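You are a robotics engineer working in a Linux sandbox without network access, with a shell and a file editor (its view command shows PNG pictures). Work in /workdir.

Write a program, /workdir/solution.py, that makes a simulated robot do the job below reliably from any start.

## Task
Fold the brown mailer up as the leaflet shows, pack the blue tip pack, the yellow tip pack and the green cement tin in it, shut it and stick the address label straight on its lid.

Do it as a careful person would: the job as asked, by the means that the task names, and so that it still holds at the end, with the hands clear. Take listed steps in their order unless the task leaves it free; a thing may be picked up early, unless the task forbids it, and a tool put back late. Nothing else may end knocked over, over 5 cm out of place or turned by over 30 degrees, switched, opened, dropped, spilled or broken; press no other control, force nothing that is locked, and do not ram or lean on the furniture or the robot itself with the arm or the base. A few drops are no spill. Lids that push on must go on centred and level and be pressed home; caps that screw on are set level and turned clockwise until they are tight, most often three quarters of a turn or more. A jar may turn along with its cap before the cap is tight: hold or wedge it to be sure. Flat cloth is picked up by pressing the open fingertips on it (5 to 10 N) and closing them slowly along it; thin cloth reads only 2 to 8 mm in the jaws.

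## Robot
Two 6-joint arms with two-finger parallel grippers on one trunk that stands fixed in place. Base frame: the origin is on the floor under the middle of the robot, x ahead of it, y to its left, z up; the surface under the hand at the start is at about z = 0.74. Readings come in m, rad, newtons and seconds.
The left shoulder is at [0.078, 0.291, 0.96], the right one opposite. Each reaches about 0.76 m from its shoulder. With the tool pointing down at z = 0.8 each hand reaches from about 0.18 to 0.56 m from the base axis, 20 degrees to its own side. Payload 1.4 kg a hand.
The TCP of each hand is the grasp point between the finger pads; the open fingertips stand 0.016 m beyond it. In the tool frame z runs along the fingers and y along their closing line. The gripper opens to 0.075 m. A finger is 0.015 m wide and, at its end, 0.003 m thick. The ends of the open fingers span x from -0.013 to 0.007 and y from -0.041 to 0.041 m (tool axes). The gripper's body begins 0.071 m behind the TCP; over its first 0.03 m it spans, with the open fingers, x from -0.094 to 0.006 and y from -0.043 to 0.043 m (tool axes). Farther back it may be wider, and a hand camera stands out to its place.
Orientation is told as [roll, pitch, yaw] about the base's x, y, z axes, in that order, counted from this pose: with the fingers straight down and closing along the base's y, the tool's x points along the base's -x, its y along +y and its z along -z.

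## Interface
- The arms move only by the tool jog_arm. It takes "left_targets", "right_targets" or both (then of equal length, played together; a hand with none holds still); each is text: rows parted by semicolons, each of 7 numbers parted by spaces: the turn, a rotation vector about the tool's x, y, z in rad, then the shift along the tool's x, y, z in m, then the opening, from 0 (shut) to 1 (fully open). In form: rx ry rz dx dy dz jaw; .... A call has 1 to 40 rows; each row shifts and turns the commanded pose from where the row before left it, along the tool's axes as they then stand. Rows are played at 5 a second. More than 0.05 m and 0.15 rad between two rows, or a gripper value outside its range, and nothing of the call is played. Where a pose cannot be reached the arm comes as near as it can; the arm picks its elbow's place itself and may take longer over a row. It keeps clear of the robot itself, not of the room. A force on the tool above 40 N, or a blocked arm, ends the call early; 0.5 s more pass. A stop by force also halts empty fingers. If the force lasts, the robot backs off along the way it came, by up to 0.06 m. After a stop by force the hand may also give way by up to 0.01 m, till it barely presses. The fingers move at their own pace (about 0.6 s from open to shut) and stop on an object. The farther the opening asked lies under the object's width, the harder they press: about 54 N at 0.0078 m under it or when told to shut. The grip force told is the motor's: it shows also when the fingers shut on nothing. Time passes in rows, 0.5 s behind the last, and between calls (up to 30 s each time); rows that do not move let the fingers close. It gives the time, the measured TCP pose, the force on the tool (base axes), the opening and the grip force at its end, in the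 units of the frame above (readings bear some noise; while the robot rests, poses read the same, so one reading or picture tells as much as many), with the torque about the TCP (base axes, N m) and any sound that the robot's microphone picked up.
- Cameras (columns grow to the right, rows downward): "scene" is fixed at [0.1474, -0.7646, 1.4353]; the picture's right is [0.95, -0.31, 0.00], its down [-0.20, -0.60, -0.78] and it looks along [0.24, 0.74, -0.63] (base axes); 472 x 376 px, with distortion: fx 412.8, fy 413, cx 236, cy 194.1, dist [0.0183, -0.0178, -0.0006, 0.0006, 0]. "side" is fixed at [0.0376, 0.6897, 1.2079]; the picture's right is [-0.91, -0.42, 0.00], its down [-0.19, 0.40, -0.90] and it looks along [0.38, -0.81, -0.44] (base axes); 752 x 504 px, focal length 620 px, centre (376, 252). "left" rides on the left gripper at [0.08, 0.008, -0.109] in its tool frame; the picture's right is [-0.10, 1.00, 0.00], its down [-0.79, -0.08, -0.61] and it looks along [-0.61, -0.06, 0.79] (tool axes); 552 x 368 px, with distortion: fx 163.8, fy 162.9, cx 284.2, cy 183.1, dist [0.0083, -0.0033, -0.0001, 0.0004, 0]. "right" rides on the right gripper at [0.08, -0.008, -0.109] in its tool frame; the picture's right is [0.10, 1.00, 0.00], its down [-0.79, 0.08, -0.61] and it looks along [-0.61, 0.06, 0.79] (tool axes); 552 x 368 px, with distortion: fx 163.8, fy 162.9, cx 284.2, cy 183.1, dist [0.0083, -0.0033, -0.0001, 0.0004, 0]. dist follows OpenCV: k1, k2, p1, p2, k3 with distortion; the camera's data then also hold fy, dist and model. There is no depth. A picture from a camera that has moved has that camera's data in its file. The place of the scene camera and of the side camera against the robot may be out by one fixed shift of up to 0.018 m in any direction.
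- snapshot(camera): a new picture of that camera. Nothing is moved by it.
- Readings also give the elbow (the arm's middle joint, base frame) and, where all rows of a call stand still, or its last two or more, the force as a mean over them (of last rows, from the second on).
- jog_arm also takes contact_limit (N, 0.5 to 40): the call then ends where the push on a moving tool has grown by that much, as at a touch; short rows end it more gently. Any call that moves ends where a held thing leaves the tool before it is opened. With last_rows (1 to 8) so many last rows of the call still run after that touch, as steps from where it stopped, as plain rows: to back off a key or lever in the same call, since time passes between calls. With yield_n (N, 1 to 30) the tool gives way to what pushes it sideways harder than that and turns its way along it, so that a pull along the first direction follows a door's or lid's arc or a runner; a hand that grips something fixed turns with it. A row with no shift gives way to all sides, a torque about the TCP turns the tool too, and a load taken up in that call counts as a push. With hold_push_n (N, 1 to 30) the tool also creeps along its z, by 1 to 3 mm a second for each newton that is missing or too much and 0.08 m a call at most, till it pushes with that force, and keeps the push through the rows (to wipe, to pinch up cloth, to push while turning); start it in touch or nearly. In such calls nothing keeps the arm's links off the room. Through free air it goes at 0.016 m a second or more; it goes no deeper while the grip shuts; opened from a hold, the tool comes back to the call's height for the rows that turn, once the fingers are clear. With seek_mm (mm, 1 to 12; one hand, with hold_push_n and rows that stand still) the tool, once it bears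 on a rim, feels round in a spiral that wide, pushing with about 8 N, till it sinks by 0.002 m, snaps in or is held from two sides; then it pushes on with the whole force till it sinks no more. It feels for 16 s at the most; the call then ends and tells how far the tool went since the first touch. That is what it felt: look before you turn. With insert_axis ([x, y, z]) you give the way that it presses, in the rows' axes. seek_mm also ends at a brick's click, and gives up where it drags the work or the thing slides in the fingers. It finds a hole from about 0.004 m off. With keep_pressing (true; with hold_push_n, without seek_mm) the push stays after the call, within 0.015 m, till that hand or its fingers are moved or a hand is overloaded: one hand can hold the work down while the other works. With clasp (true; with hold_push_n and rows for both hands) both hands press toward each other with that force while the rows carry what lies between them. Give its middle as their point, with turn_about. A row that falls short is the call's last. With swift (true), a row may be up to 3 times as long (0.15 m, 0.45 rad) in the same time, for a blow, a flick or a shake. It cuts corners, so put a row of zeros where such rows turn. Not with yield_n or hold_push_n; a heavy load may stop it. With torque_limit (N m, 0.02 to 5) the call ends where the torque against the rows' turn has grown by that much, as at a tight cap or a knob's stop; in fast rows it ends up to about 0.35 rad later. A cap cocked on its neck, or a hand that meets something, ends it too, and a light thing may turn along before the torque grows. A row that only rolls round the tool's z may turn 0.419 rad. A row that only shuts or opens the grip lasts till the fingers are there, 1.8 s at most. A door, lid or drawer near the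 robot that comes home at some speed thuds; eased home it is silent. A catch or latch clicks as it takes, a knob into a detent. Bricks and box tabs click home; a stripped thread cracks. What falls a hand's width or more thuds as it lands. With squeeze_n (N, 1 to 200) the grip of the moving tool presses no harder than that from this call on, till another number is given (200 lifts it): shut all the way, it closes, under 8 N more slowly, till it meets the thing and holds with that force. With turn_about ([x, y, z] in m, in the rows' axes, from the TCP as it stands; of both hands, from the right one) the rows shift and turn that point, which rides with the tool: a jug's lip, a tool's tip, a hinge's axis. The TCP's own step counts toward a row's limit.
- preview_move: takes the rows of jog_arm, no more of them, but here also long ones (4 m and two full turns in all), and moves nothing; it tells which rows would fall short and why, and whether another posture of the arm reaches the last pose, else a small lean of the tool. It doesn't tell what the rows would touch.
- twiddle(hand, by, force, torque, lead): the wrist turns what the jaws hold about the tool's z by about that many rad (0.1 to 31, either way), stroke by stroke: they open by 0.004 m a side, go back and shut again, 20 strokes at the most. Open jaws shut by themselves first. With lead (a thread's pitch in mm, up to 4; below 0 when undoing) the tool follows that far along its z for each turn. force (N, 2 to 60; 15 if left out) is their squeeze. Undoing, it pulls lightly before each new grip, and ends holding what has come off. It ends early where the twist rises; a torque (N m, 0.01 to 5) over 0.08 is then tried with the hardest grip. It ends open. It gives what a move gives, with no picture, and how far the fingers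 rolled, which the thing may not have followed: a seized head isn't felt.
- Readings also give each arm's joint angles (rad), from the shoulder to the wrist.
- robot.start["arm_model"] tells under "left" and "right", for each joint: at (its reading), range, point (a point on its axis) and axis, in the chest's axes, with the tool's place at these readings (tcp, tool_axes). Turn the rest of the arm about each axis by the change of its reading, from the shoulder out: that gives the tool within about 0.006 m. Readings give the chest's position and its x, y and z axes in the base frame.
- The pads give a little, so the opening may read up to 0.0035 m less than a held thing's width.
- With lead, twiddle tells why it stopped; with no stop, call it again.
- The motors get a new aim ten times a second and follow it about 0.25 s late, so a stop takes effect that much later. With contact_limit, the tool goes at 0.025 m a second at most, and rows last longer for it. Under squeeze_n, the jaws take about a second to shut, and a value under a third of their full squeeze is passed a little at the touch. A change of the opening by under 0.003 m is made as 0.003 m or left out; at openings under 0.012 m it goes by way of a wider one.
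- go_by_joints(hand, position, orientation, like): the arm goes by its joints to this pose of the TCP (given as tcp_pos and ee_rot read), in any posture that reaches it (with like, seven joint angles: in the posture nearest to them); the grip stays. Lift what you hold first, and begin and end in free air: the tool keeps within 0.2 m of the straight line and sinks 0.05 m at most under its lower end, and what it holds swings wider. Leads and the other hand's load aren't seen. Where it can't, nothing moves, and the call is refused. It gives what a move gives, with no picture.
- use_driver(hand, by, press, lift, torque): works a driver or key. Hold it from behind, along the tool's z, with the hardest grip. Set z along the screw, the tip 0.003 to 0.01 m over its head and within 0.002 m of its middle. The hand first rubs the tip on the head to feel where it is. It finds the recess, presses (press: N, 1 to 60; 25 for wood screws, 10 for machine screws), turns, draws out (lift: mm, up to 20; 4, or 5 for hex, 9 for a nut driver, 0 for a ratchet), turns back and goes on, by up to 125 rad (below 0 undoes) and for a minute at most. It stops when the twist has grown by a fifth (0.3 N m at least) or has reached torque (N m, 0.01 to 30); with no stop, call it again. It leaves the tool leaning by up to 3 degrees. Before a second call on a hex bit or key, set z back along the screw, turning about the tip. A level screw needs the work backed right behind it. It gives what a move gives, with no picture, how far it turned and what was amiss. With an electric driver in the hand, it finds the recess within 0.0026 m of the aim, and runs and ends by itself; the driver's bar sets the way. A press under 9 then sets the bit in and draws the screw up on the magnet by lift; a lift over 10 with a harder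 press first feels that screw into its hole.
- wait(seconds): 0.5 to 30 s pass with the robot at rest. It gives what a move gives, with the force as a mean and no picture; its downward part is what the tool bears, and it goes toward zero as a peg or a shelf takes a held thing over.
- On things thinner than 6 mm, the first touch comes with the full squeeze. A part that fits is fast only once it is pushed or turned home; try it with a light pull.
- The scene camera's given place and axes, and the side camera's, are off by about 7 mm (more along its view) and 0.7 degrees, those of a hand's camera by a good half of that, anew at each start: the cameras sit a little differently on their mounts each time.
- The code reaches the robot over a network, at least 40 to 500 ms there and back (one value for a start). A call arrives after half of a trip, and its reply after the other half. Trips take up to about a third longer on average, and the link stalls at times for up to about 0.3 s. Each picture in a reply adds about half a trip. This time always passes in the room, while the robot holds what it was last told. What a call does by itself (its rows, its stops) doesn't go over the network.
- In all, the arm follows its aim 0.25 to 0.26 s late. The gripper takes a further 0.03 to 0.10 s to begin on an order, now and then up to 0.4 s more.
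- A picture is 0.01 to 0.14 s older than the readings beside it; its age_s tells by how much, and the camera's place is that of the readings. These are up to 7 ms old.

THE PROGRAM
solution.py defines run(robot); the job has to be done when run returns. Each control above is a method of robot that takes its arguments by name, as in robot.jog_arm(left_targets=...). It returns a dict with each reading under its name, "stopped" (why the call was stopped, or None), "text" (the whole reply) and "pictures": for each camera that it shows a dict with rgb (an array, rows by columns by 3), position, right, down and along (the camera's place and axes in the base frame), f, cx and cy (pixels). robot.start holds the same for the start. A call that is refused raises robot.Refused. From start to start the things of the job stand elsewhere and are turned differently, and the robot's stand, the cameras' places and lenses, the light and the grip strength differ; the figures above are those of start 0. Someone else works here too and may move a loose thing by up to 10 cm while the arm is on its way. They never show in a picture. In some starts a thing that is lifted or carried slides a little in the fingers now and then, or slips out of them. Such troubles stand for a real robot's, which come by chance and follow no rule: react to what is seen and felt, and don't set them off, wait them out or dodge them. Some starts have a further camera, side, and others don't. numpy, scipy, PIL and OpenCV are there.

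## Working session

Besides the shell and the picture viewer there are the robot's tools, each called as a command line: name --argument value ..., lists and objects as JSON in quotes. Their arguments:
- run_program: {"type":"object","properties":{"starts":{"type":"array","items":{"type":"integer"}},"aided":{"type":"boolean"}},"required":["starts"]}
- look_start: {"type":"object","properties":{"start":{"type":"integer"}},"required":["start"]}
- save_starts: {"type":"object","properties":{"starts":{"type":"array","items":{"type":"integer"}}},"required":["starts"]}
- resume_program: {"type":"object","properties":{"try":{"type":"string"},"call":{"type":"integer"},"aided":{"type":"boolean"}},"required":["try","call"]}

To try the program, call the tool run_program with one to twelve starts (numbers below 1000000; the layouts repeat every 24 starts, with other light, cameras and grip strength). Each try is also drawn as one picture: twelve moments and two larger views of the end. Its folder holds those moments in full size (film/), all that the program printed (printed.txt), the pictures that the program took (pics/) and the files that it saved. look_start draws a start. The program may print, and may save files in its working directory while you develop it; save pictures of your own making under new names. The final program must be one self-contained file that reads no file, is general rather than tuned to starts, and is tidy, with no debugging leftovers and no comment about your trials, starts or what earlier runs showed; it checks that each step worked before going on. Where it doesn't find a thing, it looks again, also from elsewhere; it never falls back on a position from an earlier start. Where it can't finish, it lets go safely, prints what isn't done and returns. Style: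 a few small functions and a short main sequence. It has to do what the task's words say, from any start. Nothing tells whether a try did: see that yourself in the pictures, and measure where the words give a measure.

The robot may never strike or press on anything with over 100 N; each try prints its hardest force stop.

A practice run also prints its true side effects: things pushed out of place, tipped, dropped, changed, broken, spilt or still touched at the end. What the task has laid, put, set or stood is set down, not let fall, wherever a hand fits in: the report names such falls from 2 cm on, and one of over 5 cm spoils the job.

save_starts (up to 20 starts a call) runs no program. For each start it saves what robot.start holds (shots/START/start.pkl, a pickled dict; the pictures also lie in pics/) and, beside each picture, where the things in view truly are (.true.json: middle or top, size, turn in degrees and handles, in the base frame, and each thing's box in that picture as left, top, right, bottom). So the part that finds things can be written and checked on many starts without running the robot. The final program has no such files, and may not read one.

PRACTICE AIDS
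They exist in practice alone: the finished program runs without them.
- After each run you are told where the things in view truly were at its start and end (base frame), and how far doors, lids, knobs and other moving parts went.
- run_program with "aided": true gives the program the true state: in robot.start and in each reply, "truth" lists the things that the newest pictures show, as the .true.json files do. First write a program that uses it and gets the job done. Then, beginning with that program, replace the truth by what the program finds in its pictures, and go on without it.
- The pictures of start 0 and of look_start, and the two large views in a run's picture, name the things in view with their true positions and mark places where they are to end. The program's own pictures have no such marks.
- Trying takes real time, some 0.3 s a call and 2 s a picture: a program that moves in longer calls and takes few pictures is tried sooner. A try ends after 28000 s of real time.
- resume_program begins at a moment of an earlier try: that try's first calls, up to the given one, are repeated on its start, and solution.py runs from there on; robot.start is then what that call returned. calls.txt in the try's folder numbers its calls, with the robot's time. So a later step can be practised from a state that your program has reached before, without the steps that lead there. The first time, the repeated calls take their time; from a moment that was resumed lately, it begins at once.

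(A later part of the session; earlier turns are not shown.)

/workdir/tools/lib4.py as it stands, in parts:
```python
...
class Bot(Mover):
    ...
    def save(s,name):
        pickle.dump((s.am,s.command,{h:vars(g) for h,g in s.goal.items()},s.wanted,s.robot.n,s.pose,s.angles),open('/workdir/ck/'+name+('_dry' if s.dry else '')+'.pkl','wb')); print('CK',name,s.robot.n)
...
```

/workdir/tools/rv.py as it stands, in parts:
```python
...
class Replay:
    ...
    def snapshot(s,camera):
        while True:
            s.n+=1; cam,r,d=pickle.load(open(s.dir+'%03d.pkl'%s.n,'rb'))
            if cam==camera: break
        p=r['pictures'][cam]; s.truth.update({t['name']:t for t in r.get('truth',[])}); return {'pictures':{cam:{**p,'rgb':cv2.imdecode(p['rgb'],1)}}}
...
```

View /workdir/v/ends.png

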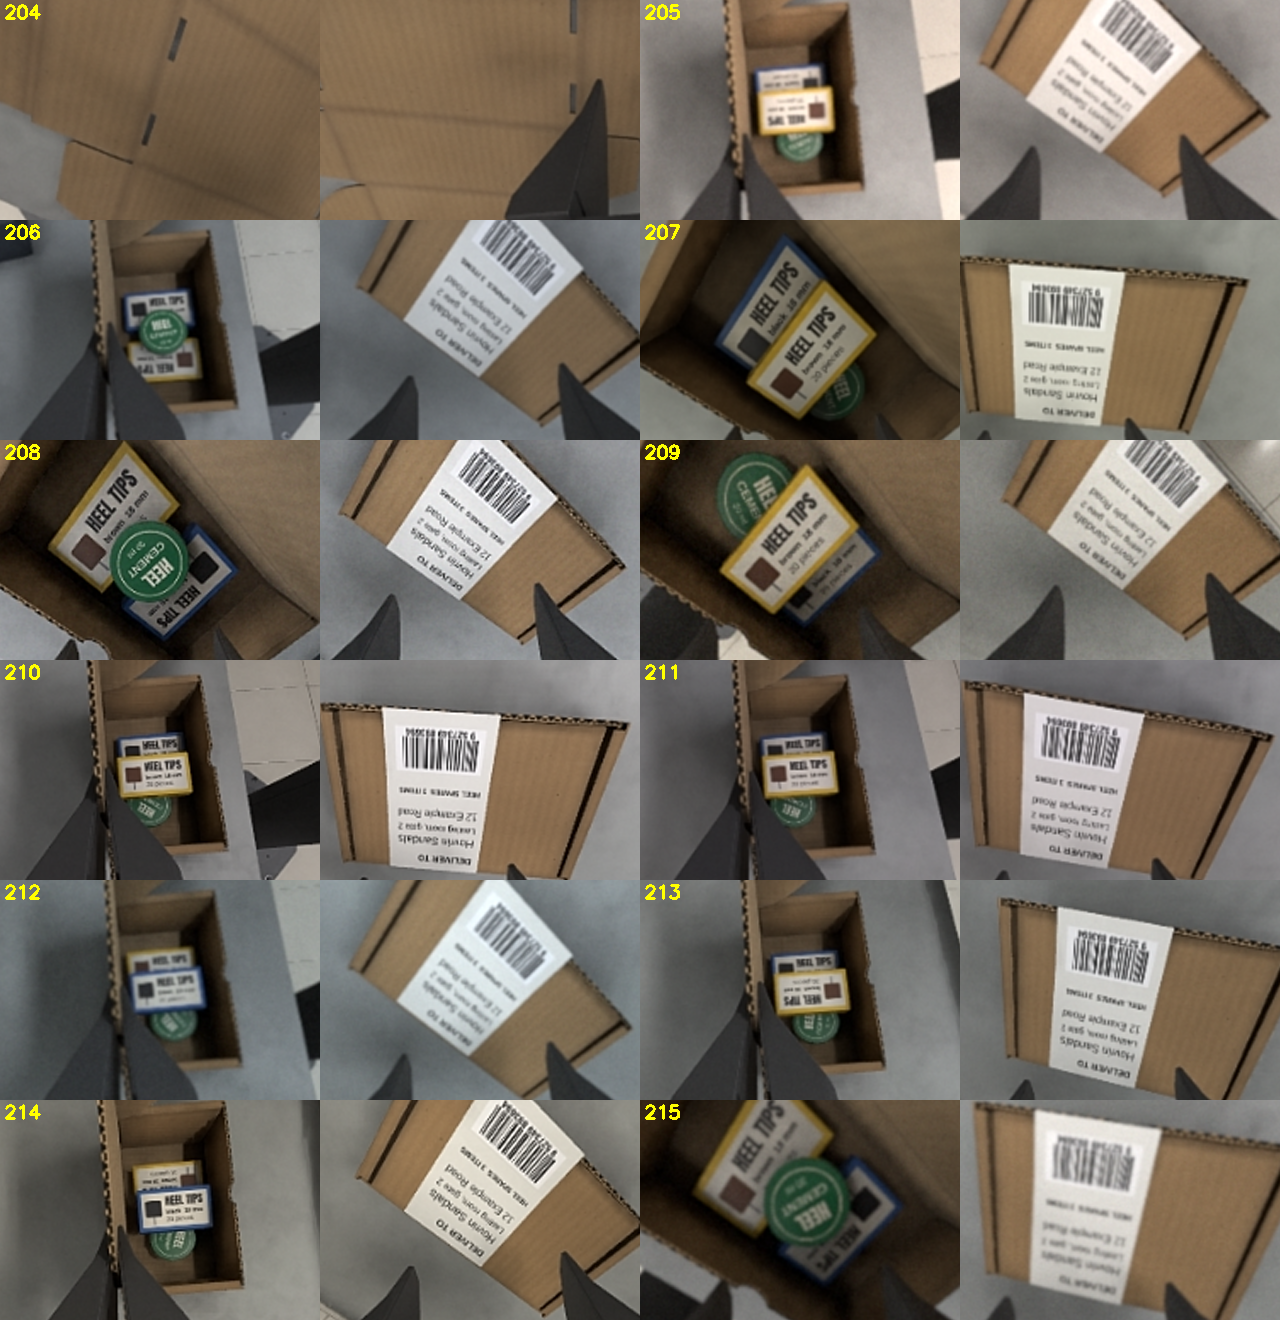

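```bash
cd /workdir && awk 'NR<=400' runs/168_start207/calls.txt | awk '{printf "%s:%d:%s ", $1,$2,substr($4,1,1)} END{print ""}' | fold -w 240; cat tools/dev.py | head -120; cat > solution.py <<'E'
def run(robot):
    print(robot.start['text'][:600])
E
```

```text
1:0:g 2:1:g 3:1:s 4:1:s 5:1:s 6:1:s 7:18:j 8:20:j 9:20:s 10:22:j 11:22:s 12:25:j 13:25:s 14:28:j 15:28:s 16:32:j 17:32:s 18:35:j 19:35:s 20:37:j 21:37:s 22:40:j 23:40:s 24:43:j 25:45:j 26:45:s 27:47:j 28:47:s 29:50:j 30:50:s 31:53:j 32:53:s
 33:57:j 34:57:s 35:60:j 36:60:s 37:62:j 38:62:s 39:65:j 40:65:s 41:68:j 42:70:s 43:71:s 44:71:s 45:71:s 46:71:s 47:71:s 48:72:s 49:72:s 50:72:s 51:73:s 52:73:s 53:73:s 54:80:j 55:80:s 56:80:s 57:84:j 58:86:j 59:86:s 60:86:s 61:86:s 62:93:j
 63:93:s 64:93:s 65:97:j 66:98:j 67:98:s 68:98:s 69:98:s 70:108:j 71:108:s 72:110:j 73:112:j 74:113:s 75:115:j 76:118:j 77:119:j 78:121:j 79:122:j 80:122:s 81:122:s 82:123:s 83:128:j 84:128:s 85:130:j 86:131:j 87:131:s 88:134:j 89:135:j 90:
136:j 91:138:j 92:139:j 93:139:s 94:139:s 95:140:s 96:146:j 97:146:s 98:148:j 99:151:j 100:151:s 101:153:j 102:156:j 103:162:j 104:163:j 105:163:s 106:163:s 107:163:s 108:168:j 109:168:s 110:170:j 111:172:j 112:175:j 113:177:j 114:179:j 115
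:179:s 116:179:s 117:179:s 118:183:j 119:185:j 120:185:s 121:187:j 122:193:j 123:193:s 124:195:j 125:196:j 126:197:j 127:198:j 128:199:j 129:200:j 130:201:j 131:205:j 132:205:s 133:205:s 134:205:s 135:211:j 136:214:j 137:219:j 138:219:s 139
:221:j 140:225:j 141:225:s 142:227:j 143:228:j 144:229:j 145:230:j 146:231:j 147:232:j 148:233:j 149:234:j 150:235:j 151:237:j 152:238:j 153:238:s 154:238:s 155:239:s 156:242:j 157:247:j 158:247:s 159:250:j 160:257:j 161:257:s 162:259:j 163
:266:j 164:271:j 165:271:s 166:271:s 167:271:s 168:274:j 169:280:j 170:280:s 171:283:j 172:290:j 173:290:s 174:292:j 175:299:j 176:304:j 177:304:s 178:305:s 179:305:s 180:308:j 181:310:j 182:314:j 183:314:s 184:316:j 185:319:j 186:320:s 187
:321:j 188:324:j 189:330:j 190:331:j 191:331:s 192:331:s 193:331:s 194:335:j 195:337:j 196:337:s 197:340:j 198:342:j 199:342:s 200:344:j 201:345:j 202:346:j 203:347:j 204:348:j 205:349:j 206:350:j 207:351:j 208:352:j 209:353:j 210:354:j 211
:355:j 212:358:j 213:359:j 214:359:s 215:359:s 216:359:s 217:363:j 218:367:j 219:367:s 220:370:j 221:374:j 222:374:s 223:375:j 224:379:j 225:384:j 226:385:j 227:385:s 228:386:s 229:386:s 230:390:j 231:392:j 232:392:s 233:394:j 234:398:j 235
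:398:s 236:400:j 237:401:j 238:402:j 239:403:j 240:404:j 241:405:j 242:406:j 243:407:j 244:408:j 245:409:j 246:410:j 247:411:j 248:412:j 249:414:j 250:416:j 251:416:s 252:416:s 253:416:s 254:420:j 255:422:j 256:424:j 257:424:s 258:427:j 259
:430:j 260:430:s 261:431:j 262:435:j 263:441:j 264:442:j 265:443:g 266:444:g 267:445:j 268:447:j 269:450:j 270:453:j 271:453:s 272:453:s 273:453:s 274:453:s 275:454:s 276:455:s 277:455:s 278:455:s 279:456:s 280:456:s 281:456:s 282:456:s 283
:457:s 284:457:s 285:457:s 286:457:s 287:457:s 288:463:j 289:463:s 290:466:j 291:468:j 292:468:s 293:470:j 294:471:j 295:472:j 296:473:j 297:474:j 298:476:j 299:477:j 300:478:j 301:479:j 302:480:j 303:481:j 304:482:j 305:484:j 306:484:s 307
:485:s 308:485:s 309:488:j 310:491:j 311:496:j 312:496:s 313:498:j 314:501:j 315:501:s 316:503:j 317:506:j 318:512:j 319:513:j 320:513:s 321:513:s 322:513:s 323:517:j 324:519:j 325:519:s 326:522:j 327:524:j 328:524:s 329:526:j 330:527:j 331
:528:j 332:529:j 333:530:j 334:531:j 335:533:j 336:534:j 337:535:j 338:536:j 339:537:j 340:537:j 341:538:j 342:541:j 343:542:s 344:542:s 345:542:s 346:548:j 347:552:j 348:555:j 349:555:s 350:558:j 351:560:j 352:563:j 353:563:s 354:563:s 355
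:568:j 356:568:s 357:571:j 358:574:j 359:574:s 360:574:s 361:578:j 362:578:s 363:581:j 364:583:j 365:584:j 366:587:j 367:587:s 368:587:s 369:596:j 370:596:s 371:598:j 372:601:j 373:604:j 374:606:j 375:608:j 376:608:s 377:608:s 378:608:s 379
:609:j 380:614:j 381:614:s 382:617:j 383:618:j 384:619:j 385:620:j 386:621:j 387:622:j 388:623:j 389:624:j 390:626:j 391:627:j 392:628:j 393:629:j 394:630:j 395:631:j 396:633:j 397:635:j 398:638:j 399:640:j 400:641:j 


import os, pickle, re, time
np.set_printoptions(precision=2,suppress=True,linewidth=200)
def mm(v): return '['+' '.join('%d'%x for x in np.round(np.array(v)*1e3))+']'
def pname(n):
    n=n[13:]
    return {'front wall':'front','back wall':'back'}.get(n) or n.replace(' wall top',' top').replace(' wall','').replace('lid wing','wing').replace('tuck flap','tuck').replace('lid tuck','tuck')
def angles_of(T):
    A={pname(n):t['now'] for n,t in T.items() if 'now' in t}; m=T.get('brown mailer')
    for n,t in T.items():
        w=pname(n).split()
        if m and len(w)==3 and w[2]=='ear' and w[1] not in A and abs(t['axis'][2])>.3:
            a=np.array(t['axis'])*np.sign(t['axis'][2]); A[w[1]]=deg(np.arctan2(a[2],a@turn(Z,m['yaw'])@V*(1 if w[1]=='back' else -1)))
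    return A
def short(n): return ''.join(w[0] for w in n.split()) if ' ' in n else n[:2].upper()
def notes(r): return ' // '.join(l for l in r['text'].split('\n') if l and not l.startswith(('t:','left_','right_','chest','left joints','right joints','stops so far')))
LOG=[None]
def say(*a):
    if LOG[0] is None: LOG[0]=open('log.txt','a',buffering=1)
    print(*a,file=LOG[0])
class Count:
    def __init__(s,r,n): s.r=r; s.n=n; s.start=r.start; s.Refused=r.Refused; s.truth=s.old={}
    def __getattr__(s,name):
        def f(**k):
            s.n+=1
            try: r=getattr(s.r,name)(**k)
            except s.Refused as e: say('  REFUSED',s.n,name,str(e)[:150]); raise
            if name=='go_by_joints': say('  anchor',s.n,k['hand'],mm(np.array(r[k['hand']+'_tcp_pos'])-k['position']),round(r['t']-s.bot.last['t'],1))
            if name=='snapshot':
                s.truth.update({t['name']:t for t in r.get('truth',[])})
                os.makedirs('views',exist_ok=True); pic=r['pictures'][k['camera']]
                pickle.dump((k['camera'],{**s.bot.last,**r,'pictures':{k['camera']:{**pic,'rgb':cv2.imencode('.png',pic['rgb'])[1]}}},s.bot.dump()),open('views/%03d.pkl'%s.n,'wb'))
            else:
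                s.old=s.truth or s.old; s.truth={}
                if notes(r): say('  NOTE',s.n,notes(r)[:160])
            return r
        return f
class Done(Exception): pass
class Dev(Labeller):
    sill=.3; first=last=ck=None; off=np.zeros(3); n_edges=0; shown={}; stage=0; dry=False
    def __init__(s,robot):
        start=robot.start; s.robot=Count(robot,0); s.robot.bot=s; s.skip=0
        if s.ck:
            d=pickle.load(open(s.ck,'rb')); d=d[2] if type(d) is tuple else d; s.robot.start={**start,'arm_model':d['am'],'pictures':dict.fromkeys(d['fixed']),'chest position':d['chest']}
        s.asleep=bool(s.ck); Labeller.__init__(s,s.robot); s.asleep=False; s.am=s.robot.start['arm_model']; s.chest=s.robot.start['chest position']
        if s.ck: s.restore(d); s.skip=s.stage+1; s.stage=0
        if s.noside: s.fixed=['scene']
    def anchor(s,h):
        if not s.asleep: return Labeller.anchor(s,h)
        s.command[h],s.wanted[h]=s.measured(h),s.joints(h)
    def dump(s):
        d={k:v for k,v in vars(s).items() if k not in('robot','arms','goal','things','last','skip','loads','watching','asleep')}
        return deepcopy(dict(d,goal={h:vars(g) for h,g in s.goal.items()},things={n:tuple(b) for n,b in s.things.items()},load=s.arms['left'].load,n=s.robot.n,rload=s.arms['right'].load,held={h:(vars(l.grip),*l[1:]) for h,l in s.loads.items()}))
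    def restore(s,d):
        d=deepcopy(d); s.state[:]=d.pop('state'); s.robot.n=d.pop('n'); s.arms['left'].load=d.pop('load'); s.arms['right'].load=d.pop('rload',np.zeros((0,4))); s.loads={h:Load(Aim(**l[0]),*l[1:]) for h,l in d.pop('held',{}).items()}; s.goal={h:Aim(**g) for h,g in d.pop('goal').items()}; s.things={n:Block(*b) for n,b in d.pop('things').items()}; vars(s).update(d); s.command={h:(*c[:2],s.goal[h].jaw) for h,c in s.command.items()}
    def persist(s,step,*a,**k):
        s.stage+=1
        if s.stage<s.skip: return
        name=getattr(step,'__name__',None) or step.func.__name__+' '+str(step.args[0])
        say('==',s.stage,name,'call',s.robot.n,'t',s.last['t'])
        def logged():
            try: return step()
            except Failed as e: say('  FAILED',s.robot.n,e); raise
        Labeller.persist(s,logged,*a,**{**k,**({'tries':s.tries} if s.tries else {})})
        if not s.dry: pickle.dump(s.dump(),open('ck%d.pkl'%s.stage,'wb'))
        if s.stage==s.stop: raise Done
    def pack_all(s):
        if s.skip<=14: return Labeller.pack_all(s)
        for u,floor in (.034, CARD), (-.034, CARD), (0, .021):
            waiting=sorted([n for n in ITEMS if n in s.things] or ITEMS,key=lambda n:n in s.things and s.stage+1>=s.skip and (s.best_grip(n) is None,s.things[n].centre[0]))
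            s.persist(partial(s.pack,waiting[0],u,floor),tries=5)
    def glance(s,kind):
        if not s.peek or s.fine and s.stage not in s.fine: return ''
        s.robot.truth={}; os.makedirs('peek',exist_ok=True); os.makedirs('views',exist_ok=True)
        for c in ['side','scene'][:s.peek]:
            s.robot.n+=1; r=s.robot.r.snapshot(camera=c); p=r['pictures'][c]; s.robot.truth.update({t['name']:t for t in r.get('truth',[])})
            v=View(c,p,np.ones(3),s.state[SLOTS[c]]); x,y=v.project(s.pose[1]+Z*.08).astype(int); k=int(.19*v.f/norm(v.position-s.pose[1]))
            cv2.imwrite('peek/%03d_%s.png'%(s.robot.n,kind),cv2.resize(cv2.getRectSubPix(p['rgb'][...,::-1].copy(),(2*k,2*k),(int(x),int(y))),(360,360),interpolation=cv2.INTER_CUBIC))
        if kind!='step': pickle.dump((None,None,s.dump()),open('views/%03d.pkl'%s.robot.n,'wb'))
        T=s.robot.truth; m=T.get('brown mailer'); A=angles_of(T)
        return '| '+(m and '%s %.0f tilt%g '%(mm(m['centre']),m['yaw'],m['tilt']) or '')+' '.join('%s%.0f'%(short(n),a) for n,a in sorted(A.items()) if n not in s.locked and abs(a)>2.5 and (s.stage not in(12,13) or n[:4]!=('righ' if s.stage==12 else 'left') or 'ear' in n))
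    def snap(s,kind,cams=('right',),h='right',thing=LABEL):
        os.makedirs('peek',exist_ok=True); os.makedirs('views',exist_ok=True); T={}
        for c in cams:
            s.robot.n+=1; r=s.robot.r.snapshot(camera=c); p=r['pictures'][c]; T.update({t['name']:t for t in r.get('truth',[])})
            pickle.dump((c,{**s.last,**r,'pictures':{c:{**p,'rgb':cv2.imencode('.png',p['rgb'])[1]}}},s.dump()),open('views/%03d.pkl'%s.robot.n,'wb'))
            v=View(c,p,np.ones(3),s.state[SLOTS[c]],*((s.arms[c],s.joints(c)) if c in HANDS else ())); w=s.felt(h).on(TIP).moved(*s.pose).p; x,y=v.project(w).astype(int); k=int(.085*v.f/norm(v.position-w))
            cv2.imwrite('peek/%03d_%s.png'%(s.robot.n,kind),cv2.resize(cv2.getRectSubPix(p['rgb'][...,::-1].copy(),(2*k,2*k),(int(x),int(y))),(360,360),interpolation=cv2.INTER_CUBIC))
        t=T.get(thing); say('  snap',s.robot.n,kind,s.tell(h),t and '| %s %.0f tilt%s'%(mm(t['centre']),t['yaw'],t.get('tilt')))
    def tell(s,h):
        f=s.felt(h); return '%s %s d%s F%s w%.1f'%(h[0],mm(f.p),mm(f.p-s.aim(h).p),mm(f.force/1e3),s.width(h)*1e3)
    def follow(s,hand,at,marks,*a,**k):
        try: Labeller.follow(s,hand,at,marks,*a,**k)
        finally: say('  follow',round(marks[-1]),s.tell(hand),s.glance('follow'))
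    def trace(s,kind,*a):
        T=s.robot.old if kind=='look' and len(a[0])>8 else s.robot.truth
        if kind=='count': s.n_edges=a[0]
        elif kind=='step':
            if s.stage in s.steps: say('   step',round(a[1]),s.tell(a[0]),s.tell(OTHER[a[0]]),s.glance('step'))
        elif kind=='travel':
            if a[2].max()>.7 or a[3][:,3:5].min()<0: say('  travel',a[0][0],'%.1f'%a[2].max(),'qtscogl'[a[2].argmax()],*(mm(x[3:5]) for x in (a[3][0],a[3].min(0),a[3][-1])))
        elif kind=='pair':
            gap=min(gap_between(a[0].true,a[1].true).min(),gap_between(a[0].told,a[1].told).min()) if a[0] is not a[1] else .099
            say('  pair',a[0].index,a[1].index,'%.2f'%a[0].margins[0],mm(a[0].margins[1:]),'%.2f'%a[1].margins[0],mm(a[1].margins[1:]),mm([gap]))
        elif kind=='look':
            m=T.get('brown mailer'); A=angles_of(T); e=''
            if m:
                d=s.state[POSE]-[*m['centre'][:2],m['yaw']]
                if len(a[0])>8: s.off=d; say('  offsets',*(deg(s.arms[h].error[:6]).round(1) for h in HANDS),d)
                d=d-s.off; e='err%s %.1f'%(mm(d[:2]),d[2])+(' TILT %g'%m['tilt'] if m['tilt'] else '')
            say('  look',s.robot.n,''.join(v.name[0] if v.name!='side' else 'S' for v in a[0][:5]),'q%.2f n%d'%(a[1],s.n_edges),mm(s.state[48:50]),'%.1f'%s.state[50],e,
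                ' '.join('%s%.0f'%(short(n),s.angles[n])+('(%.0f)'%A[n] if n in A else '') for n in CREASES if n not in s.locked and (abs(s.angles[n]-s.shown.get(n,0))>2.5 or abs(A.get(n,s.angles[n])-s.angles[n])>3.5 and n[-3:] not in('top','ner'))))
            s.shown={n:s.angles[n] if abs(s.angles[n]-s.shown.get(n,0))>2.5 else s.shown.get(n,0) for n in CREASES}
        elif kind=='found':
            b,t=s.things[a[0]],T.get(a[0]); say('  found',short(a[0]),'%.2f'%s.score,mm(b.centre[:2]),'%.0f'%b.yaw,*(['err',mm((b.centre-t['centre'])[:2]-s.off[:2]),'%.1f'%((b.yaw-t['yaw']-s.off[2]+90)%180-90)] if t else []))
        elif kind=='snap':
            if s.peek: s.snap(a[0],('right',) if a[0] in('lifted','held','up') else s.fixed[-1:])
        elif kind=='spot': s.score=a[1]
        elif kind=='plan': say('  plan',*('%.3f,%.3f,%.0f'%tuple(p) for p in a[0]),*map(short,a[1]))
```

resume_program --try "168_start207" --call 3

```text
start 207: the program ran to its end; ended at 2 s after 0 calls; force stops 0; side effects: none; picture: runs/169_start207/film.png
truly, at the start (base frame, m): brown mailer middle [0.41, -0.036, 0.741], turned -73.0 degrees; blue tip pack middle [0.408, 0.296, 0.749], turned 3.0 degrees; brown mailer inside top [0.414, -0.034, 0.743], turned -73.0 degrees; yellow tip pack middle [0.469, 0.225, 0.749], turned -2.0 degrees; green cement tin middle [0.579, 0.285, 0.748], turned -112.0 degrees; address label middle [0.278, -0.305, 0.815], turned -68.0 degrees; brown mailer left inner wall middle [0.348, 0.169, 0.741], turned to 0.0 degrees (shut 90.0, open 0.0); brown mailer front wall middle [0.321, -0.062, 0.741], turned to 0.0 degrees (shut 90.0, open 0.0); brown mailer left wall top middle [0.359, 0.132, 0.741], turned to 0.0 degrees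 (shut 90.0, open 0.0); brown mailer left outer wall middle [0.371, 0.094, 0.741], turned to -0.0 degrees (shut 90.0, open 0.0); brown mailer left front ear middle [0.287, 0.053, 0.741], turned to -0.0 degrees (shut 90.0, open 0.0); brown mailer left back ear middle [0.463, 0.106, 0.741], turned to 0.0 degrees (shut 90.0, open 0.0); brown mailer right front ear middle [0.357, -0.177, 0.741], turned to -0.0 degrees (shut 90.0, open 0.0); brown mailer left lid wing middle [0.553, 0.127, 0.741], turned to 0.0 degrees (shut 90.0, open 0.0); brown mailer right outer wall middle [0.449, -0.165, 0.741], turned to -0.0 degrees (shut 90.0, open 0.0); label feeder middle [0.302, -0.296, 0.777], turned -68.0 degrees
truly, at the end (base frame, m): brown mailer middle [0.41, -0.036, 0.741], turned -73.0 degrees; blue tip pack middle [0.408, 0.296, 0.749], turned 3.0 degrees; brown mailer inside top [0.414, -0.034, 0.743], turned -73.0 degrees; yellow tip pack middle [0.469, 0.225, 0.749], turned -2.0 degrees; green cement tin middle [0.579, 0.285, 0.748], turned -112.0 degrees; address label middle [0.278, -0.305, 0.815], turned -68.0 degrees; brown mailer left inner wall middle [0.348, 0.169, 0.741], turned to 0.0 degrees (shut 90.0, open 0.0); brown mailer front wall middle [0.321, -0.062, 0.741], turned to 0.0 degrees (shut 90.0, open 0.0); brown mailer left wall top middle [0.359, 0.132, 0.741], turned to 0.0 degrees (shut 90.0, open 0.0); brown mailer left outer wall middle [0.371, 0.094, 0.741], turned to -0.0 degrees (shut 90.0, open 0.0); brown mailer left front ear middle [0.287, 0.053, 0.741], turned to -0.0 degrees (shut 90.0, open 0.0); brown mailer left back ear middle [0.463, 0.106, 0.741], turned to 0.0 degrees (shut 90.0, open 0.0); brown mailer right front ear middle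 [0.357, -0.177, 0.741], turned to -0.0 degrees (shut 90.0, open 0.0); brown mailer left lid wing middle [0.553, 0.127, 0.741], turned to 0.0 degrees (shut 90.0, open 0.0); brown mailer right outer wall middle [0.449, -0.165, 0.741], turned to -0.0 degrees (shut 90.0, open 0.0); label feeder middle [0.302, -0.296, 0.777], turned -68.0 degrees
truly, parts that move: brown mailer left inner wall turns from 90 (shut) to 0 (open) degrees: 0 at the start, 0 to 0 on the way, 0 at the end; brown mailer front wall turns from 90 (shut) to 0 (open) degrees: 0 at the start, 0 to 0 on the way, 0 at the end; brown mailer left wall top turns from 90 (shut) to 0 (open) degrees: 0 at the start, 0 to 0 on the way, 0 at the end; brown mailer left outer wall turns from 90 (shut) to 0 (open) degrees: -0 at the start, -0 to -0 on the way, -0 at the end; brown mailer left front ear turns from 90 (shut) to 0 (open) degrees: -0 at the start, -0 to -0 on the way, -0 at the end; brown mailer left back ear turns from 90 (shut) to 0 (open) degrees: 0 at the start, 0 to 0 on the way, 0 at the end; brown mailer right front ear turns from 90 (shut) to 0 (open) degrees: -0 at the start, -0 to -0 on the way, -0 at the end; brown mailer left lid wing turns from 90 (shut) to 0 (open) degrees: 0 at the start, 0 to 0 on the way, 0 at the end
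taken
```

```bash
cd /workdir && cp bak/168/final_solution.py solution.py
```

```text
cp: cannot stat 'bak/168/final_solution.py': No such file or directory
```

```bash
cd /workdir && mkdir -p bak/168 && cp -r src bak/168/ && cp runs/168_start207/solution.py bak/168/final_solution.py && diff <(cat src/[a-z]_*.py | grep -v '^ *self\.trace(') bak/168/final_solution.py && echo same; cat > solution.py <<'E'
from PIL import Image
def run(robot):
    print(robot.start['text'][:1100])
    for c in 'scene','side','left','right':
        Image.fromarray(robot.snapshot(camera=c)['pictures'][c]['rgb']).save('at_%s.png'%c)
E
cat src/g_place.py
```

```text
same


# ---------------------------------------------------------------- making room

MIDWAY = np.array([.395, -.01, -90])
FLOOR = np.array([(u, v, 0) for u, v in product((-.04, 0, .04), np.arange(-.05, .28, .04))])
FINGER_ROOM = [('front', (.17, -.09, 0)), ('front', (.13, -.135, 0)), ('front', (.235, -.09, .06))] + [
    (f'{side} {name}', (s * u, v, z)) for side, s in SIDES.items() for name, u, v, z in
    [('outer', .275, -.015, 0), ('outer', .275, .015, 0), ('back ear', .173, .09, 0), ('back ear', .215, .095, .06), ('wing', .23, 0, .07)]]
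HANDLES = [(0, 'outer', .135, 0), (0, 'back ear', .118, .09), (0, 'front ear', .118, -.09), (.2, 'base', .07, 0), (.25, 'back', .07, .09)]


def leaning(tilt, yaw=0):
    """Tool axes with the jaws level and the fingers pointing down and ahead."""
    return turn(Z, yaw) @ turn(U, tilt) @ axes(-Z, -V)


def slanting(yaw, pitch, flip):
    """Tool axes with one finger above the other, pointing ahead and down; flip tells the camera's side."""
    return turn(Z, yaw) @ turn(U, -pitch) @ axes(V, U * flip)


def laid_at(places, points):
    """Points of the mailer when it lies at some places."""
    return np.concatenate([points @ R.T + t for R, t in starmap(placed, places)])


def lack(room, need):
    return max(1 - room / need, 0)


class Placer(Handler):
    def handles(self, name, goal, square):
        """Ways to slide an item to a place: with two fingertips on its top or, if it is too far for that, with one."""
        (centre, yaw), (R, t) = self.place_of(name), self.pose
        out, start, end = (p * [1, 1, 0] for p in (centre - (self.arms['left'].foot - t) @ R, centre, (goal - t) @ R))
        heading, spin = deg(np.arctan2(-out[0], out[1])), (-yaw % 180 - 90) * (square and name != TIN)
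        top, pull = Z * SIZES[name][2] - .008 * unit(out), 2 * unit(end - start) - 5 * Z
        stations = [(k, start + (end - start) * k) for k in np.linspace(0, 1, int(norm(end - start) / .02) + 3)]
        for tilt, swing, share in product((-10, 5, 20, 35), (-30, -15, 0, 15, 30), (1, .5, 0)):
            yield abs(tilt) / 300 + abs(swing) / 200 + (1 - share) * abs(spin) / 200, [
                Aim(p + top, leaning(tilt - k * square * max(tilt - 25, 0), heading + swing + k * share * spin), .022, pull, HEEL)
                for k, p in stations]
        top += Z * CARD - .004 * unit(out)
        for pitch, swing, flip in product((20, 28, 36), (-15, 0, 15), (-1, 1)):
            turns = [slanting(heading + swing, np.interp(norm(p - start), [0, max(norm(end - start), .25)], [pitch, 60]), flip) for _, p in stations]
            yield .4 + abs(swing) / 200 - pitch / 300, [Aim(p + top, R, .05, pull, finger=-np.sign(R[2, 1])) for (_, p), R in zip(stations, turns)]

    def best_handle(self, name, goal, square=False):
        """The best of these ways, or None if the hand cannot reach."""
        with suppress(Failed):
            return self.rank('left', list(self.handles(name, goal, square)), [{}], [name, 'leaflet'], least=-.06, keep=1)[0]

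    def shift(self, name, goal, square=False):
        """Slides an item to a place; with square, it is turned to lie fore and aft."""
        best = self.best_handle(name, goal, square)
        if not best:
            raise Failed(f'the {name} is out of reach')
        self.trace('pair', best, best)
        self.approach('left', list(self.handles(name, goal, square))[best.index][1][0].by(Z * .045), look=False)
        self.sight('left', name, closely=False)
        start, *way = list(self.handles(name, goal, square))[best.index][1]
        self.move(left=[start.by(Z * h, force=NONE) for h in (.008, .004, .001)] + [start.but(force=-5 * Z), start, *way], step=.015, push=3)
        self.leave('left')
        self.things[name] = self.things[name].moved(*goal[:2], self.things[name].yaw)
        self.locate(name)

    def carried_to(self, aim, place):
        """Aims that ride with the mailer from where it lies to a place."""
        R, t = self.pose
        return [aim.moved(R.T @ T, (s - t) @ R) for T, s in starmap(placed, np.linspace(self.state[POSE], place, 4))]

    def slide(self, place):
        """Drags the mailer to a place with the fingertips of both hands on its lid if it is shut, else on its flat parts."""
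        flat, options = [name for name, (R, _) in fold(self.angles).items() if R[2, 2] > .997], {}
        for hand, s in SIDES.items():
            if 'lid' in self.locked:
                stands = self.stands(hand, [(0, (s * .072, v)) for v in (-.025, 0, .025)], height=LID)
            else:
                stands = self.stands(hand, [(cost, (s * u, v)) for cost, name, u, v in HANDLES if name in flat or f'{hand} {name}' in flat])
            options[hand] = [(cost, self.carried_to(aim.but(force=-7 * Z), place)[::3]) for cost, (aim,) in stands]
        chosen = self.pair(*(self.rank(hand, options[hand], [{}], ['lid'], keep=60) for hand in HANDS))
        aims = {hand: options[hand][k][1][0] for hand, k in zip(HANDS, chosen)}
        for hand in HANDS:
            self.touch_down(hand, aims[hand], push=3)
        ways = {hand: self.carried_to(aim, place) for hand, aim in aims.items()}
        self.move(step=.01, push=3, **{hand: [b.but(force=b.force + 3 * unit(b.p - a.p)) for a, b in zip(way, way[1:])] + way[-1:]
                                       for hand, way in ways.items()})
        self.move(**{hand: way[-1].by((way[-1].p - self.felt(hand).p) * [1, 1, 0]) for hand, way in ways.items()})
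        self.state[POSE] = place
        for hand in HANDS:
            self.leave(hand)
        self.unsettle(.006, 2)
        self.look(*HANDS, 'scene')

    def holds(self, hand):
        """Grips on a finished side wall or, before there is one, on an ear that stands on the flat back wall; each with its cost."""
        if not self.locked:
            return [(tilt / 250, Aim([SIDES[hand] * .095, .092, .028], leaning(tilt), force=-1.5 * Z)) for tilt in range(10, 31, 5)]
        return [(abs(tilt - 29) / 100 + 5 * abs(v + .01), Aim([SIDES[hand] * .095, v, .05], leaning(tilt)))
                for v, tilt in product((-.01, -.03), (29, 22, 15)) if hand + ' outer' in self.locked]

    def tow(self, place):
        """Draws the mailer to a place with one hand, if it can with the one that is ahead."""
        ways = []
        for hand in filter(self.holds, HANDS):
            options = [(cost + .3 * ((self.state[POSE][1] > place[1]) != (hand == 'left')), [grip.by(-grip.R[:, 2] * .055, jaw=.03), grip])
                       for cost, grip in self.holds(hand)]
            with suppress(Failed):
                best = self.rank(hand, options, [{}], [*flap(hand + ' outer'), hand + ' front ear', hand + ' back ear'], 1, -.06)[0]
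                ways.append((best.cost - best.grade, hand, options[best.index][1][1]))
        if not ways:
            raise Failed('neither hand can get at the mailer')
        _, hand, grip = min(ways)
        self.park(OTHER[hand])
        self.pinch(hand, grip, high=.016)
        self.move(**{hand: self.carried_to(grip, place)}, step=.01)
        self.state[POSE] = place
        self.let_go(hand, back=.08)
        self.unsettle(.006, 2)
        self.look(hand, 'scene')

    def bring(self, place):
        """Moves the mailer toward a place, by at most a moderate turn."""
        way = place - self.state[POSE]
        standing = 'lid' not in self.locked and min(self.angles['left outer'], self.angles['right outer']) > 20
        (self.tow if standing else self.slide)(self.state[POSE] + way / np.ceil(abs(way[2]) / 32 + .01))

    def shape(self):
        """Points all over the mailer as it is folded now, and points where the fingers will still need room."""
        solid = Solid((np.eye(3), NONE), self.angles)
        rim = apply(solid.turns[RIM_PANEL], RIM_POINT) + solid.shifts[RIM_PANEL]
        floor = FLOOR[FLOOR[:, 1] < (1 if self.angles['back'] < 30 else .05)]
        return np.vstack([rim[::2], floor]), np.array([point for name, point in FINGER_ROOM if self.angles[name] < 30])

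    def crowding(self, places, sheet, fingers):
        """What it costs to move the mailer through some places and to work on it at the last one; also the items in the way."""
        points = np.vstack([laid_at(places, sheet), laid_at(places[-1:], fingers)])
        room, feeder = {name: self.things[name].gaps(points).min() for name in ITEMS}, self.blocks()['feeder'].gaps(points)
        blocking = [name for name in ITEMS if room[name] < .003 and name not in self.stuck]
        cost = sum(.3 if name in blocking else .04 * lack(room[name], .015) + 40 * max(-room[name], 0) for name in ITEMS)
        cost += lack(feeder.min(), .01) + .5 * lack(feeder[-len(fingers):].min(), .045)
        cost += 20 * (max(points[:, 0].max() - self.depth, 0) + max(self.edge - .03 - points[:, 0].min(), 0))
        return cost, blocking

    def plan(self, fuss, sheet, fingers):
        """Chooses the working place, and the places on the way there. Gives also the items that have to make way."""
        def awkward(home):
            room = laid_at([home], fingers)
            return (fuss * abs(home - MIDWAY) @ [1, 1, .005]
                    + 50 * (max(self.edge - room[:, 0].min(), 0) + max(room[:, 1].max() - self.brink, 0)))

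        def swept(path):
            return np.vstack([np.linspace(a, b, 8) for a, b in zip([here, *path], path)])
        here, crowding = self.state[POSE].copy(), partial(self.crowding, sheet=sheet, fingers=fingers)
        homes = np.array(list(product(np.arange(.395, .466, .01), np.arange(-.12, .111, .01), range(-100, -79, 5))))
        homes = sorted(homes, key=lambda home: awkward(home) + crowding([home])[0])[:12]
        detours = list(product((-.03, 0, .03), (-.06, -.03, 0, .03), (-10, 0, 10)))
        paths = [path for home in homes for path in [[home]] + [[(here + home) / 2 + detour, home] for detour in detours]]
        path = min(paths, key=lambda path: awkward(path[-1]) + crowding(swept(path))[0] + .04 * len(path)
                   + .5 * separation(np.array([here, *path[:-1]]), np.array(path)).sum())
        return path, swept(path), crowding(swept(path))[1]

    def refuges(self, name, needed, near, square=False):
        """The places near another one to which an item can be slid, clear of some points; the best comes first."""
        def cost(goal):
            way = [item.moved(*p) for p in np.linspace([*item.centre[:2], yaw], [*goal[:2], 0 if square else yaw], 6)[1:]]
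            corners = way[-1].corners()
            return (norm(goal - near) + lack(way[-1].gaps(needed).min(), .015) + .3 * lack(way[-1].gaps(others).min(), .025)
                    + lack(min(block.gaps(np.vstack([lying, others])).min() for block in way) + .01, .012)
                    + 50 * (max(self.sill - corners[:, 0].min(), 0) + max(corners[:, 1].max() - self.brink, 0) + max(goal[0] - self.depth, 0)))
        item, lying = self.things[name], laid_at([self.state[POSE]], self.shape()[0])
        yaw = (item.yaw + 90) % 180 - 90
        others = np.vstack([thing.corners() for other, thing in self.things.items() if other != name])
        goals = near + [(dx, dy, 0) for dx, dy in product(np.arange(-.15, .151, .015), repeat=2)]
        costs = np.array([cost(goal) for goal in goals])
        return list(goals[costs.argsort()][:(costs < .7).sum()])

    def survey(self):
        """Finds the things, and notes how far the table and the free room are known to reach."""
        sheet = laid_at([self.state[POSE]], self.shape()[0])
        self.edge = sheet[:, 0].min() - .03 * self.attempt
        for name in (LABEL, *ITEMS):
            self.locate(name)
        points = np.vstack([sheet, *(self.things[name].corners() for name in ITEMS)])
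        self.edge, self.brink = points[:, 0].min() - .002, points[:, 1].max() + .02
        self.sill = max(self.edge, min(points[len(sheet):, 0].min(), self.state[POSE][0] - .11))    # The blank may overhang the table.
        self.depth = max(self.depth, sheet[:, 0].max())

    def lay_out(self, fuss=2.5):
        """Slides the mailer to a working place where both hands get at it, and the items out of its way.
        The more fuss, the more trouble is taken for the very best place."""
        self.stuck, self.fuss, (sheet, fingers) = set(), fuss, self.shape()
        for _ in range(10):
            path, places, blocking = self.plan(fuss, sheet, fingers)
            self.trace('plan', np.round(path, 3), blocking)
            self.home, needed = path[-1], np.vstack([laid_at(places[::-2], sheet), laid_at(path[-1:], fingers)])
            goals = self.refuges(blocking[0], needed, self.things[blocking[0]].centre)[:8] if blocking else []
            goals = [goal for goal in goals if self.best_handle(blocking[0], goal)]
            if goals and norm(goals[0] - self.things[blocking[0]].centre) > .005:
                self.shift(blocking[0], goals[0])
            elif blocking:
                self.stuck.add(blocking[0])
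            elif separation(self.state[POSE], self.home) > .012:
                self.bring(path[0])
            else:
                return
        raise Failed('there is no room for the mailer')

    def settle(self, play=.025):
        """Brings the mailer back if it is off its working place; after a mishap, the items are looked for again."""
        if self.locked:
            for _ in range(4):
                if separation(self.state[POSE], self.home) > play:
                    self.bring(self.home)
        elif self.attempt or separation(self.state[POSE], self.home) > play:
            for name in ITEMS:
                self.locate(name)
            if separation(self.state[POSE], self.home) > play or self.crowding([self.state[POSE]], *self.shape())[1]:
                self.lay_out(self.fuss)
```

resume_program --try "168_start207" --call 264

```text
start 207: the program ran to its end; ended at 444 s after 4 calls; force stops 1, the hardest at 101 N; side effects: parcel is still touched; picture: runs/170_start207/film.png
truly, at the start (base frame, m): brown mailer middle [0.41, -0.036, 0.741], turned -73.0 degrees; blue tip pack middle [0.408, 0.296, 0.749], turned 3.0 degrees; brown mailer inside top [0.414, -0.034, 0.743], turned -73.0 degrees; yellow tip pack middle [0.469, 0.225, 0.749], turned -2.0 degrees; green cement tin middle [0.579, 0.285, 0.748], turned -112.0 degrees; address label middle [0.278, -0.305, 0.815], turned -68.0 degrees; brown mailer left inner wall middle [0.348, 0.169, 0.741], turned to 0.0 degrees (shut 90.0, open 0.0); brown mailer front wall middle [0.321, -0.062, 0.741], turned to 0.0 degrees (shut 90.0, open 0.0); brown mailer left wall top middle [0.359, 0.132, 0.741], turned to 0.0 degrees (shut 90.0, open 0.0);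 brown mailer left outer wall middle [0.371, 0.094, 0.741], turned to -0.0 degrees (shut 90.0, open 0.0); brown mailer left front ear middle [0.287, 0.053, 0.741], turned to -0.0 degrees (shut 90.0, open 0.0); brown mailer left back ear middle [0.463, 0.106, 0.741], turned to 0.0 degrees (shut 90.0, open 0.0); brown mailer right front ear middle [0.357, -0.177, 0.741], turned to -0.0 degrees (shut 90.0, open 0.0); brown mailer left lid wing middle [0.553, 0.127, 0.741], turned to 0.0 degrees (shut 90.0, open 0.0); brown mailer right outer wall middle [0.449, -0.165, 0.741], turned to -0.0 degrees (shut 90.0, open 0.0); label feeder middle [0.302, -0.296, 0.777], turned -68.0 degrees
truly, at the end (base frame, m): brown mailer middle [0.416, 0.064, 0.742], turned -91.0 degrees; blue tip pack middle [0.529, 0.314, 0.749], turned 0.0 degrees; brown mailer inside top [0.42, 0.064, 0.743], turned -91.0 degrees; yellow tip pack middle [0.532, 0.264, 0.749], turned 0.0 degrees; green cement tin middle [0.605, 0.288, 0.749], turned -119.0 degrees; address label middle [0.278, -0.305, 0.815], turned -68.0 degrees; brown mailer right inner wall middle [0.412, -0.146, 0.76], turned to 29.5 degrees (shut 90.0, open 0.0); brown mailer front wall middle [0.348, 0.065, 0.776], turned to 72.1 degrees (shut 90.0, open 0.0); brown mailer back wall middle [0.509, 0.062, 0.742], turned to -0.0 degrees (shut 90.0, open 0.0); brown mailer right wall top middle [0.412, -0.111, 0.742], turned to 0.4 degrees (shut 90.0, open 0.0); brown mailer right front ear middle [0.37, -0.035, 0.783], turned to 80.7 degrees (shut 90.0, open 0.0); brown mailer left front ear middle [0.374, 0.163, 0.783], turned to 80.9 degrees (shut 90.0, open 0.0); brown mailer right back ear middle [0.506, -0.033, 0.767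], turned to 90.8 degrees (shut 90.0, open 0.0); brown mailer right outer wall middle [0.413, -0.071, 0.742], turned to 0.1 degrees (shut 90.0, open 0.0); brown mailer left back ear middle [0.509, 0.157, 0.767], turned to 90.2 degrees (shut 90.0, open 0.0); brown mailer left outer wall middle [0.418, 0.199, 0.742], turned to 0.0 degrees (shut 90.0, open 0.0)
truly, parts that move: brown mailer left inner wall turns from 90 (shut) to 0 (open) degrees: 0 at the start, 0 to 0 on the way, -0 at the end; brown mailer front wall turns from 90 (shut) to 0 (open) degrees: 0 at the start, 0 to 138.6 on the way, 72.1 at the end; brown mailer left wall top turns from 90 (shut) to 0 (open) degrees: 0 at the start, 0 to 0.2 on the way, 0.2 at the end; brown mailer left outer wall turns from 90 (shut) to 0 (open) degrees: -0 at the start, -0 to 0.4 on the way, 0 at the end; brown mailer left front ear turns from 90 (shut) to 0 (open) degrees: -0 at the start, -6.5 to 156.3 on the way, 80.9 at the end; brown mailer left back ear turns from 90 (shut) to 0 (open) degrees: 0 at the start, 0 to 172 on the way, 90.2 at the end; brown mailer right front ear turns from 90 (shut) to 0 (open) degrees: -0 at the start, -7.5 to 156.2 on the way, 80.7 at the end; brown mailer left lid wing turns from 90 (shut) to 0 (open) degrees: 0 at the start, 0 to 0.5 on the way, 0.5 at the end
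t: 442.6
left_tcp_pos: [0.4173, 0.0487, 0.7701]
left_ee_rot: [0.085, -0.548, -1.667]
left_wrist_force: [1.3, -0.5, 0.9]
left_ft_torque: [-0.11, -0.06, -0.04]
left_width: 0.0301
left_finger_force: 0.2
left_joint angles: [0.525, 0.674, 0.0, 1.836, 0.3, 1.117, -1.042]
left_elbow: [0.22, 0.207, 1.166]
right_tcp_pos: [0.4129, -0.1672, 0.8298]
right_ee_rot: [-0.194, 0.037, 0.021]
right_wrist_force: [-5.1, -2.3, -0.9]
right_ft_torque: [-0.01, -0.07, 0.01]
right_width: 0.045
right_finger_force: 0.0
right_joint angles: [0.391, 0.775, 0.0, 1.372, 1.098, 1.737, 0.375]
right_elbow: [0.2489, -0.222, 1.1481]
left joints allow a turn about the tool's z of: [0.873, -3.142]
right joints allow a turn about the tool's z of: [1.571, -2.443]
chest position: [0.0, -0.0, 0.96]
chest axes: [[1.0, 0.0, 0.0], [0.0, 1.0, 0.0], [0.0, 0.0, 1.0]]
stops so far: 1, the hardest at 101 N
stopped in row 4 (left hand): the force on the tool passed its limit at 101 N (the readings are from after the stop); the commanded pose is now the measured one
```

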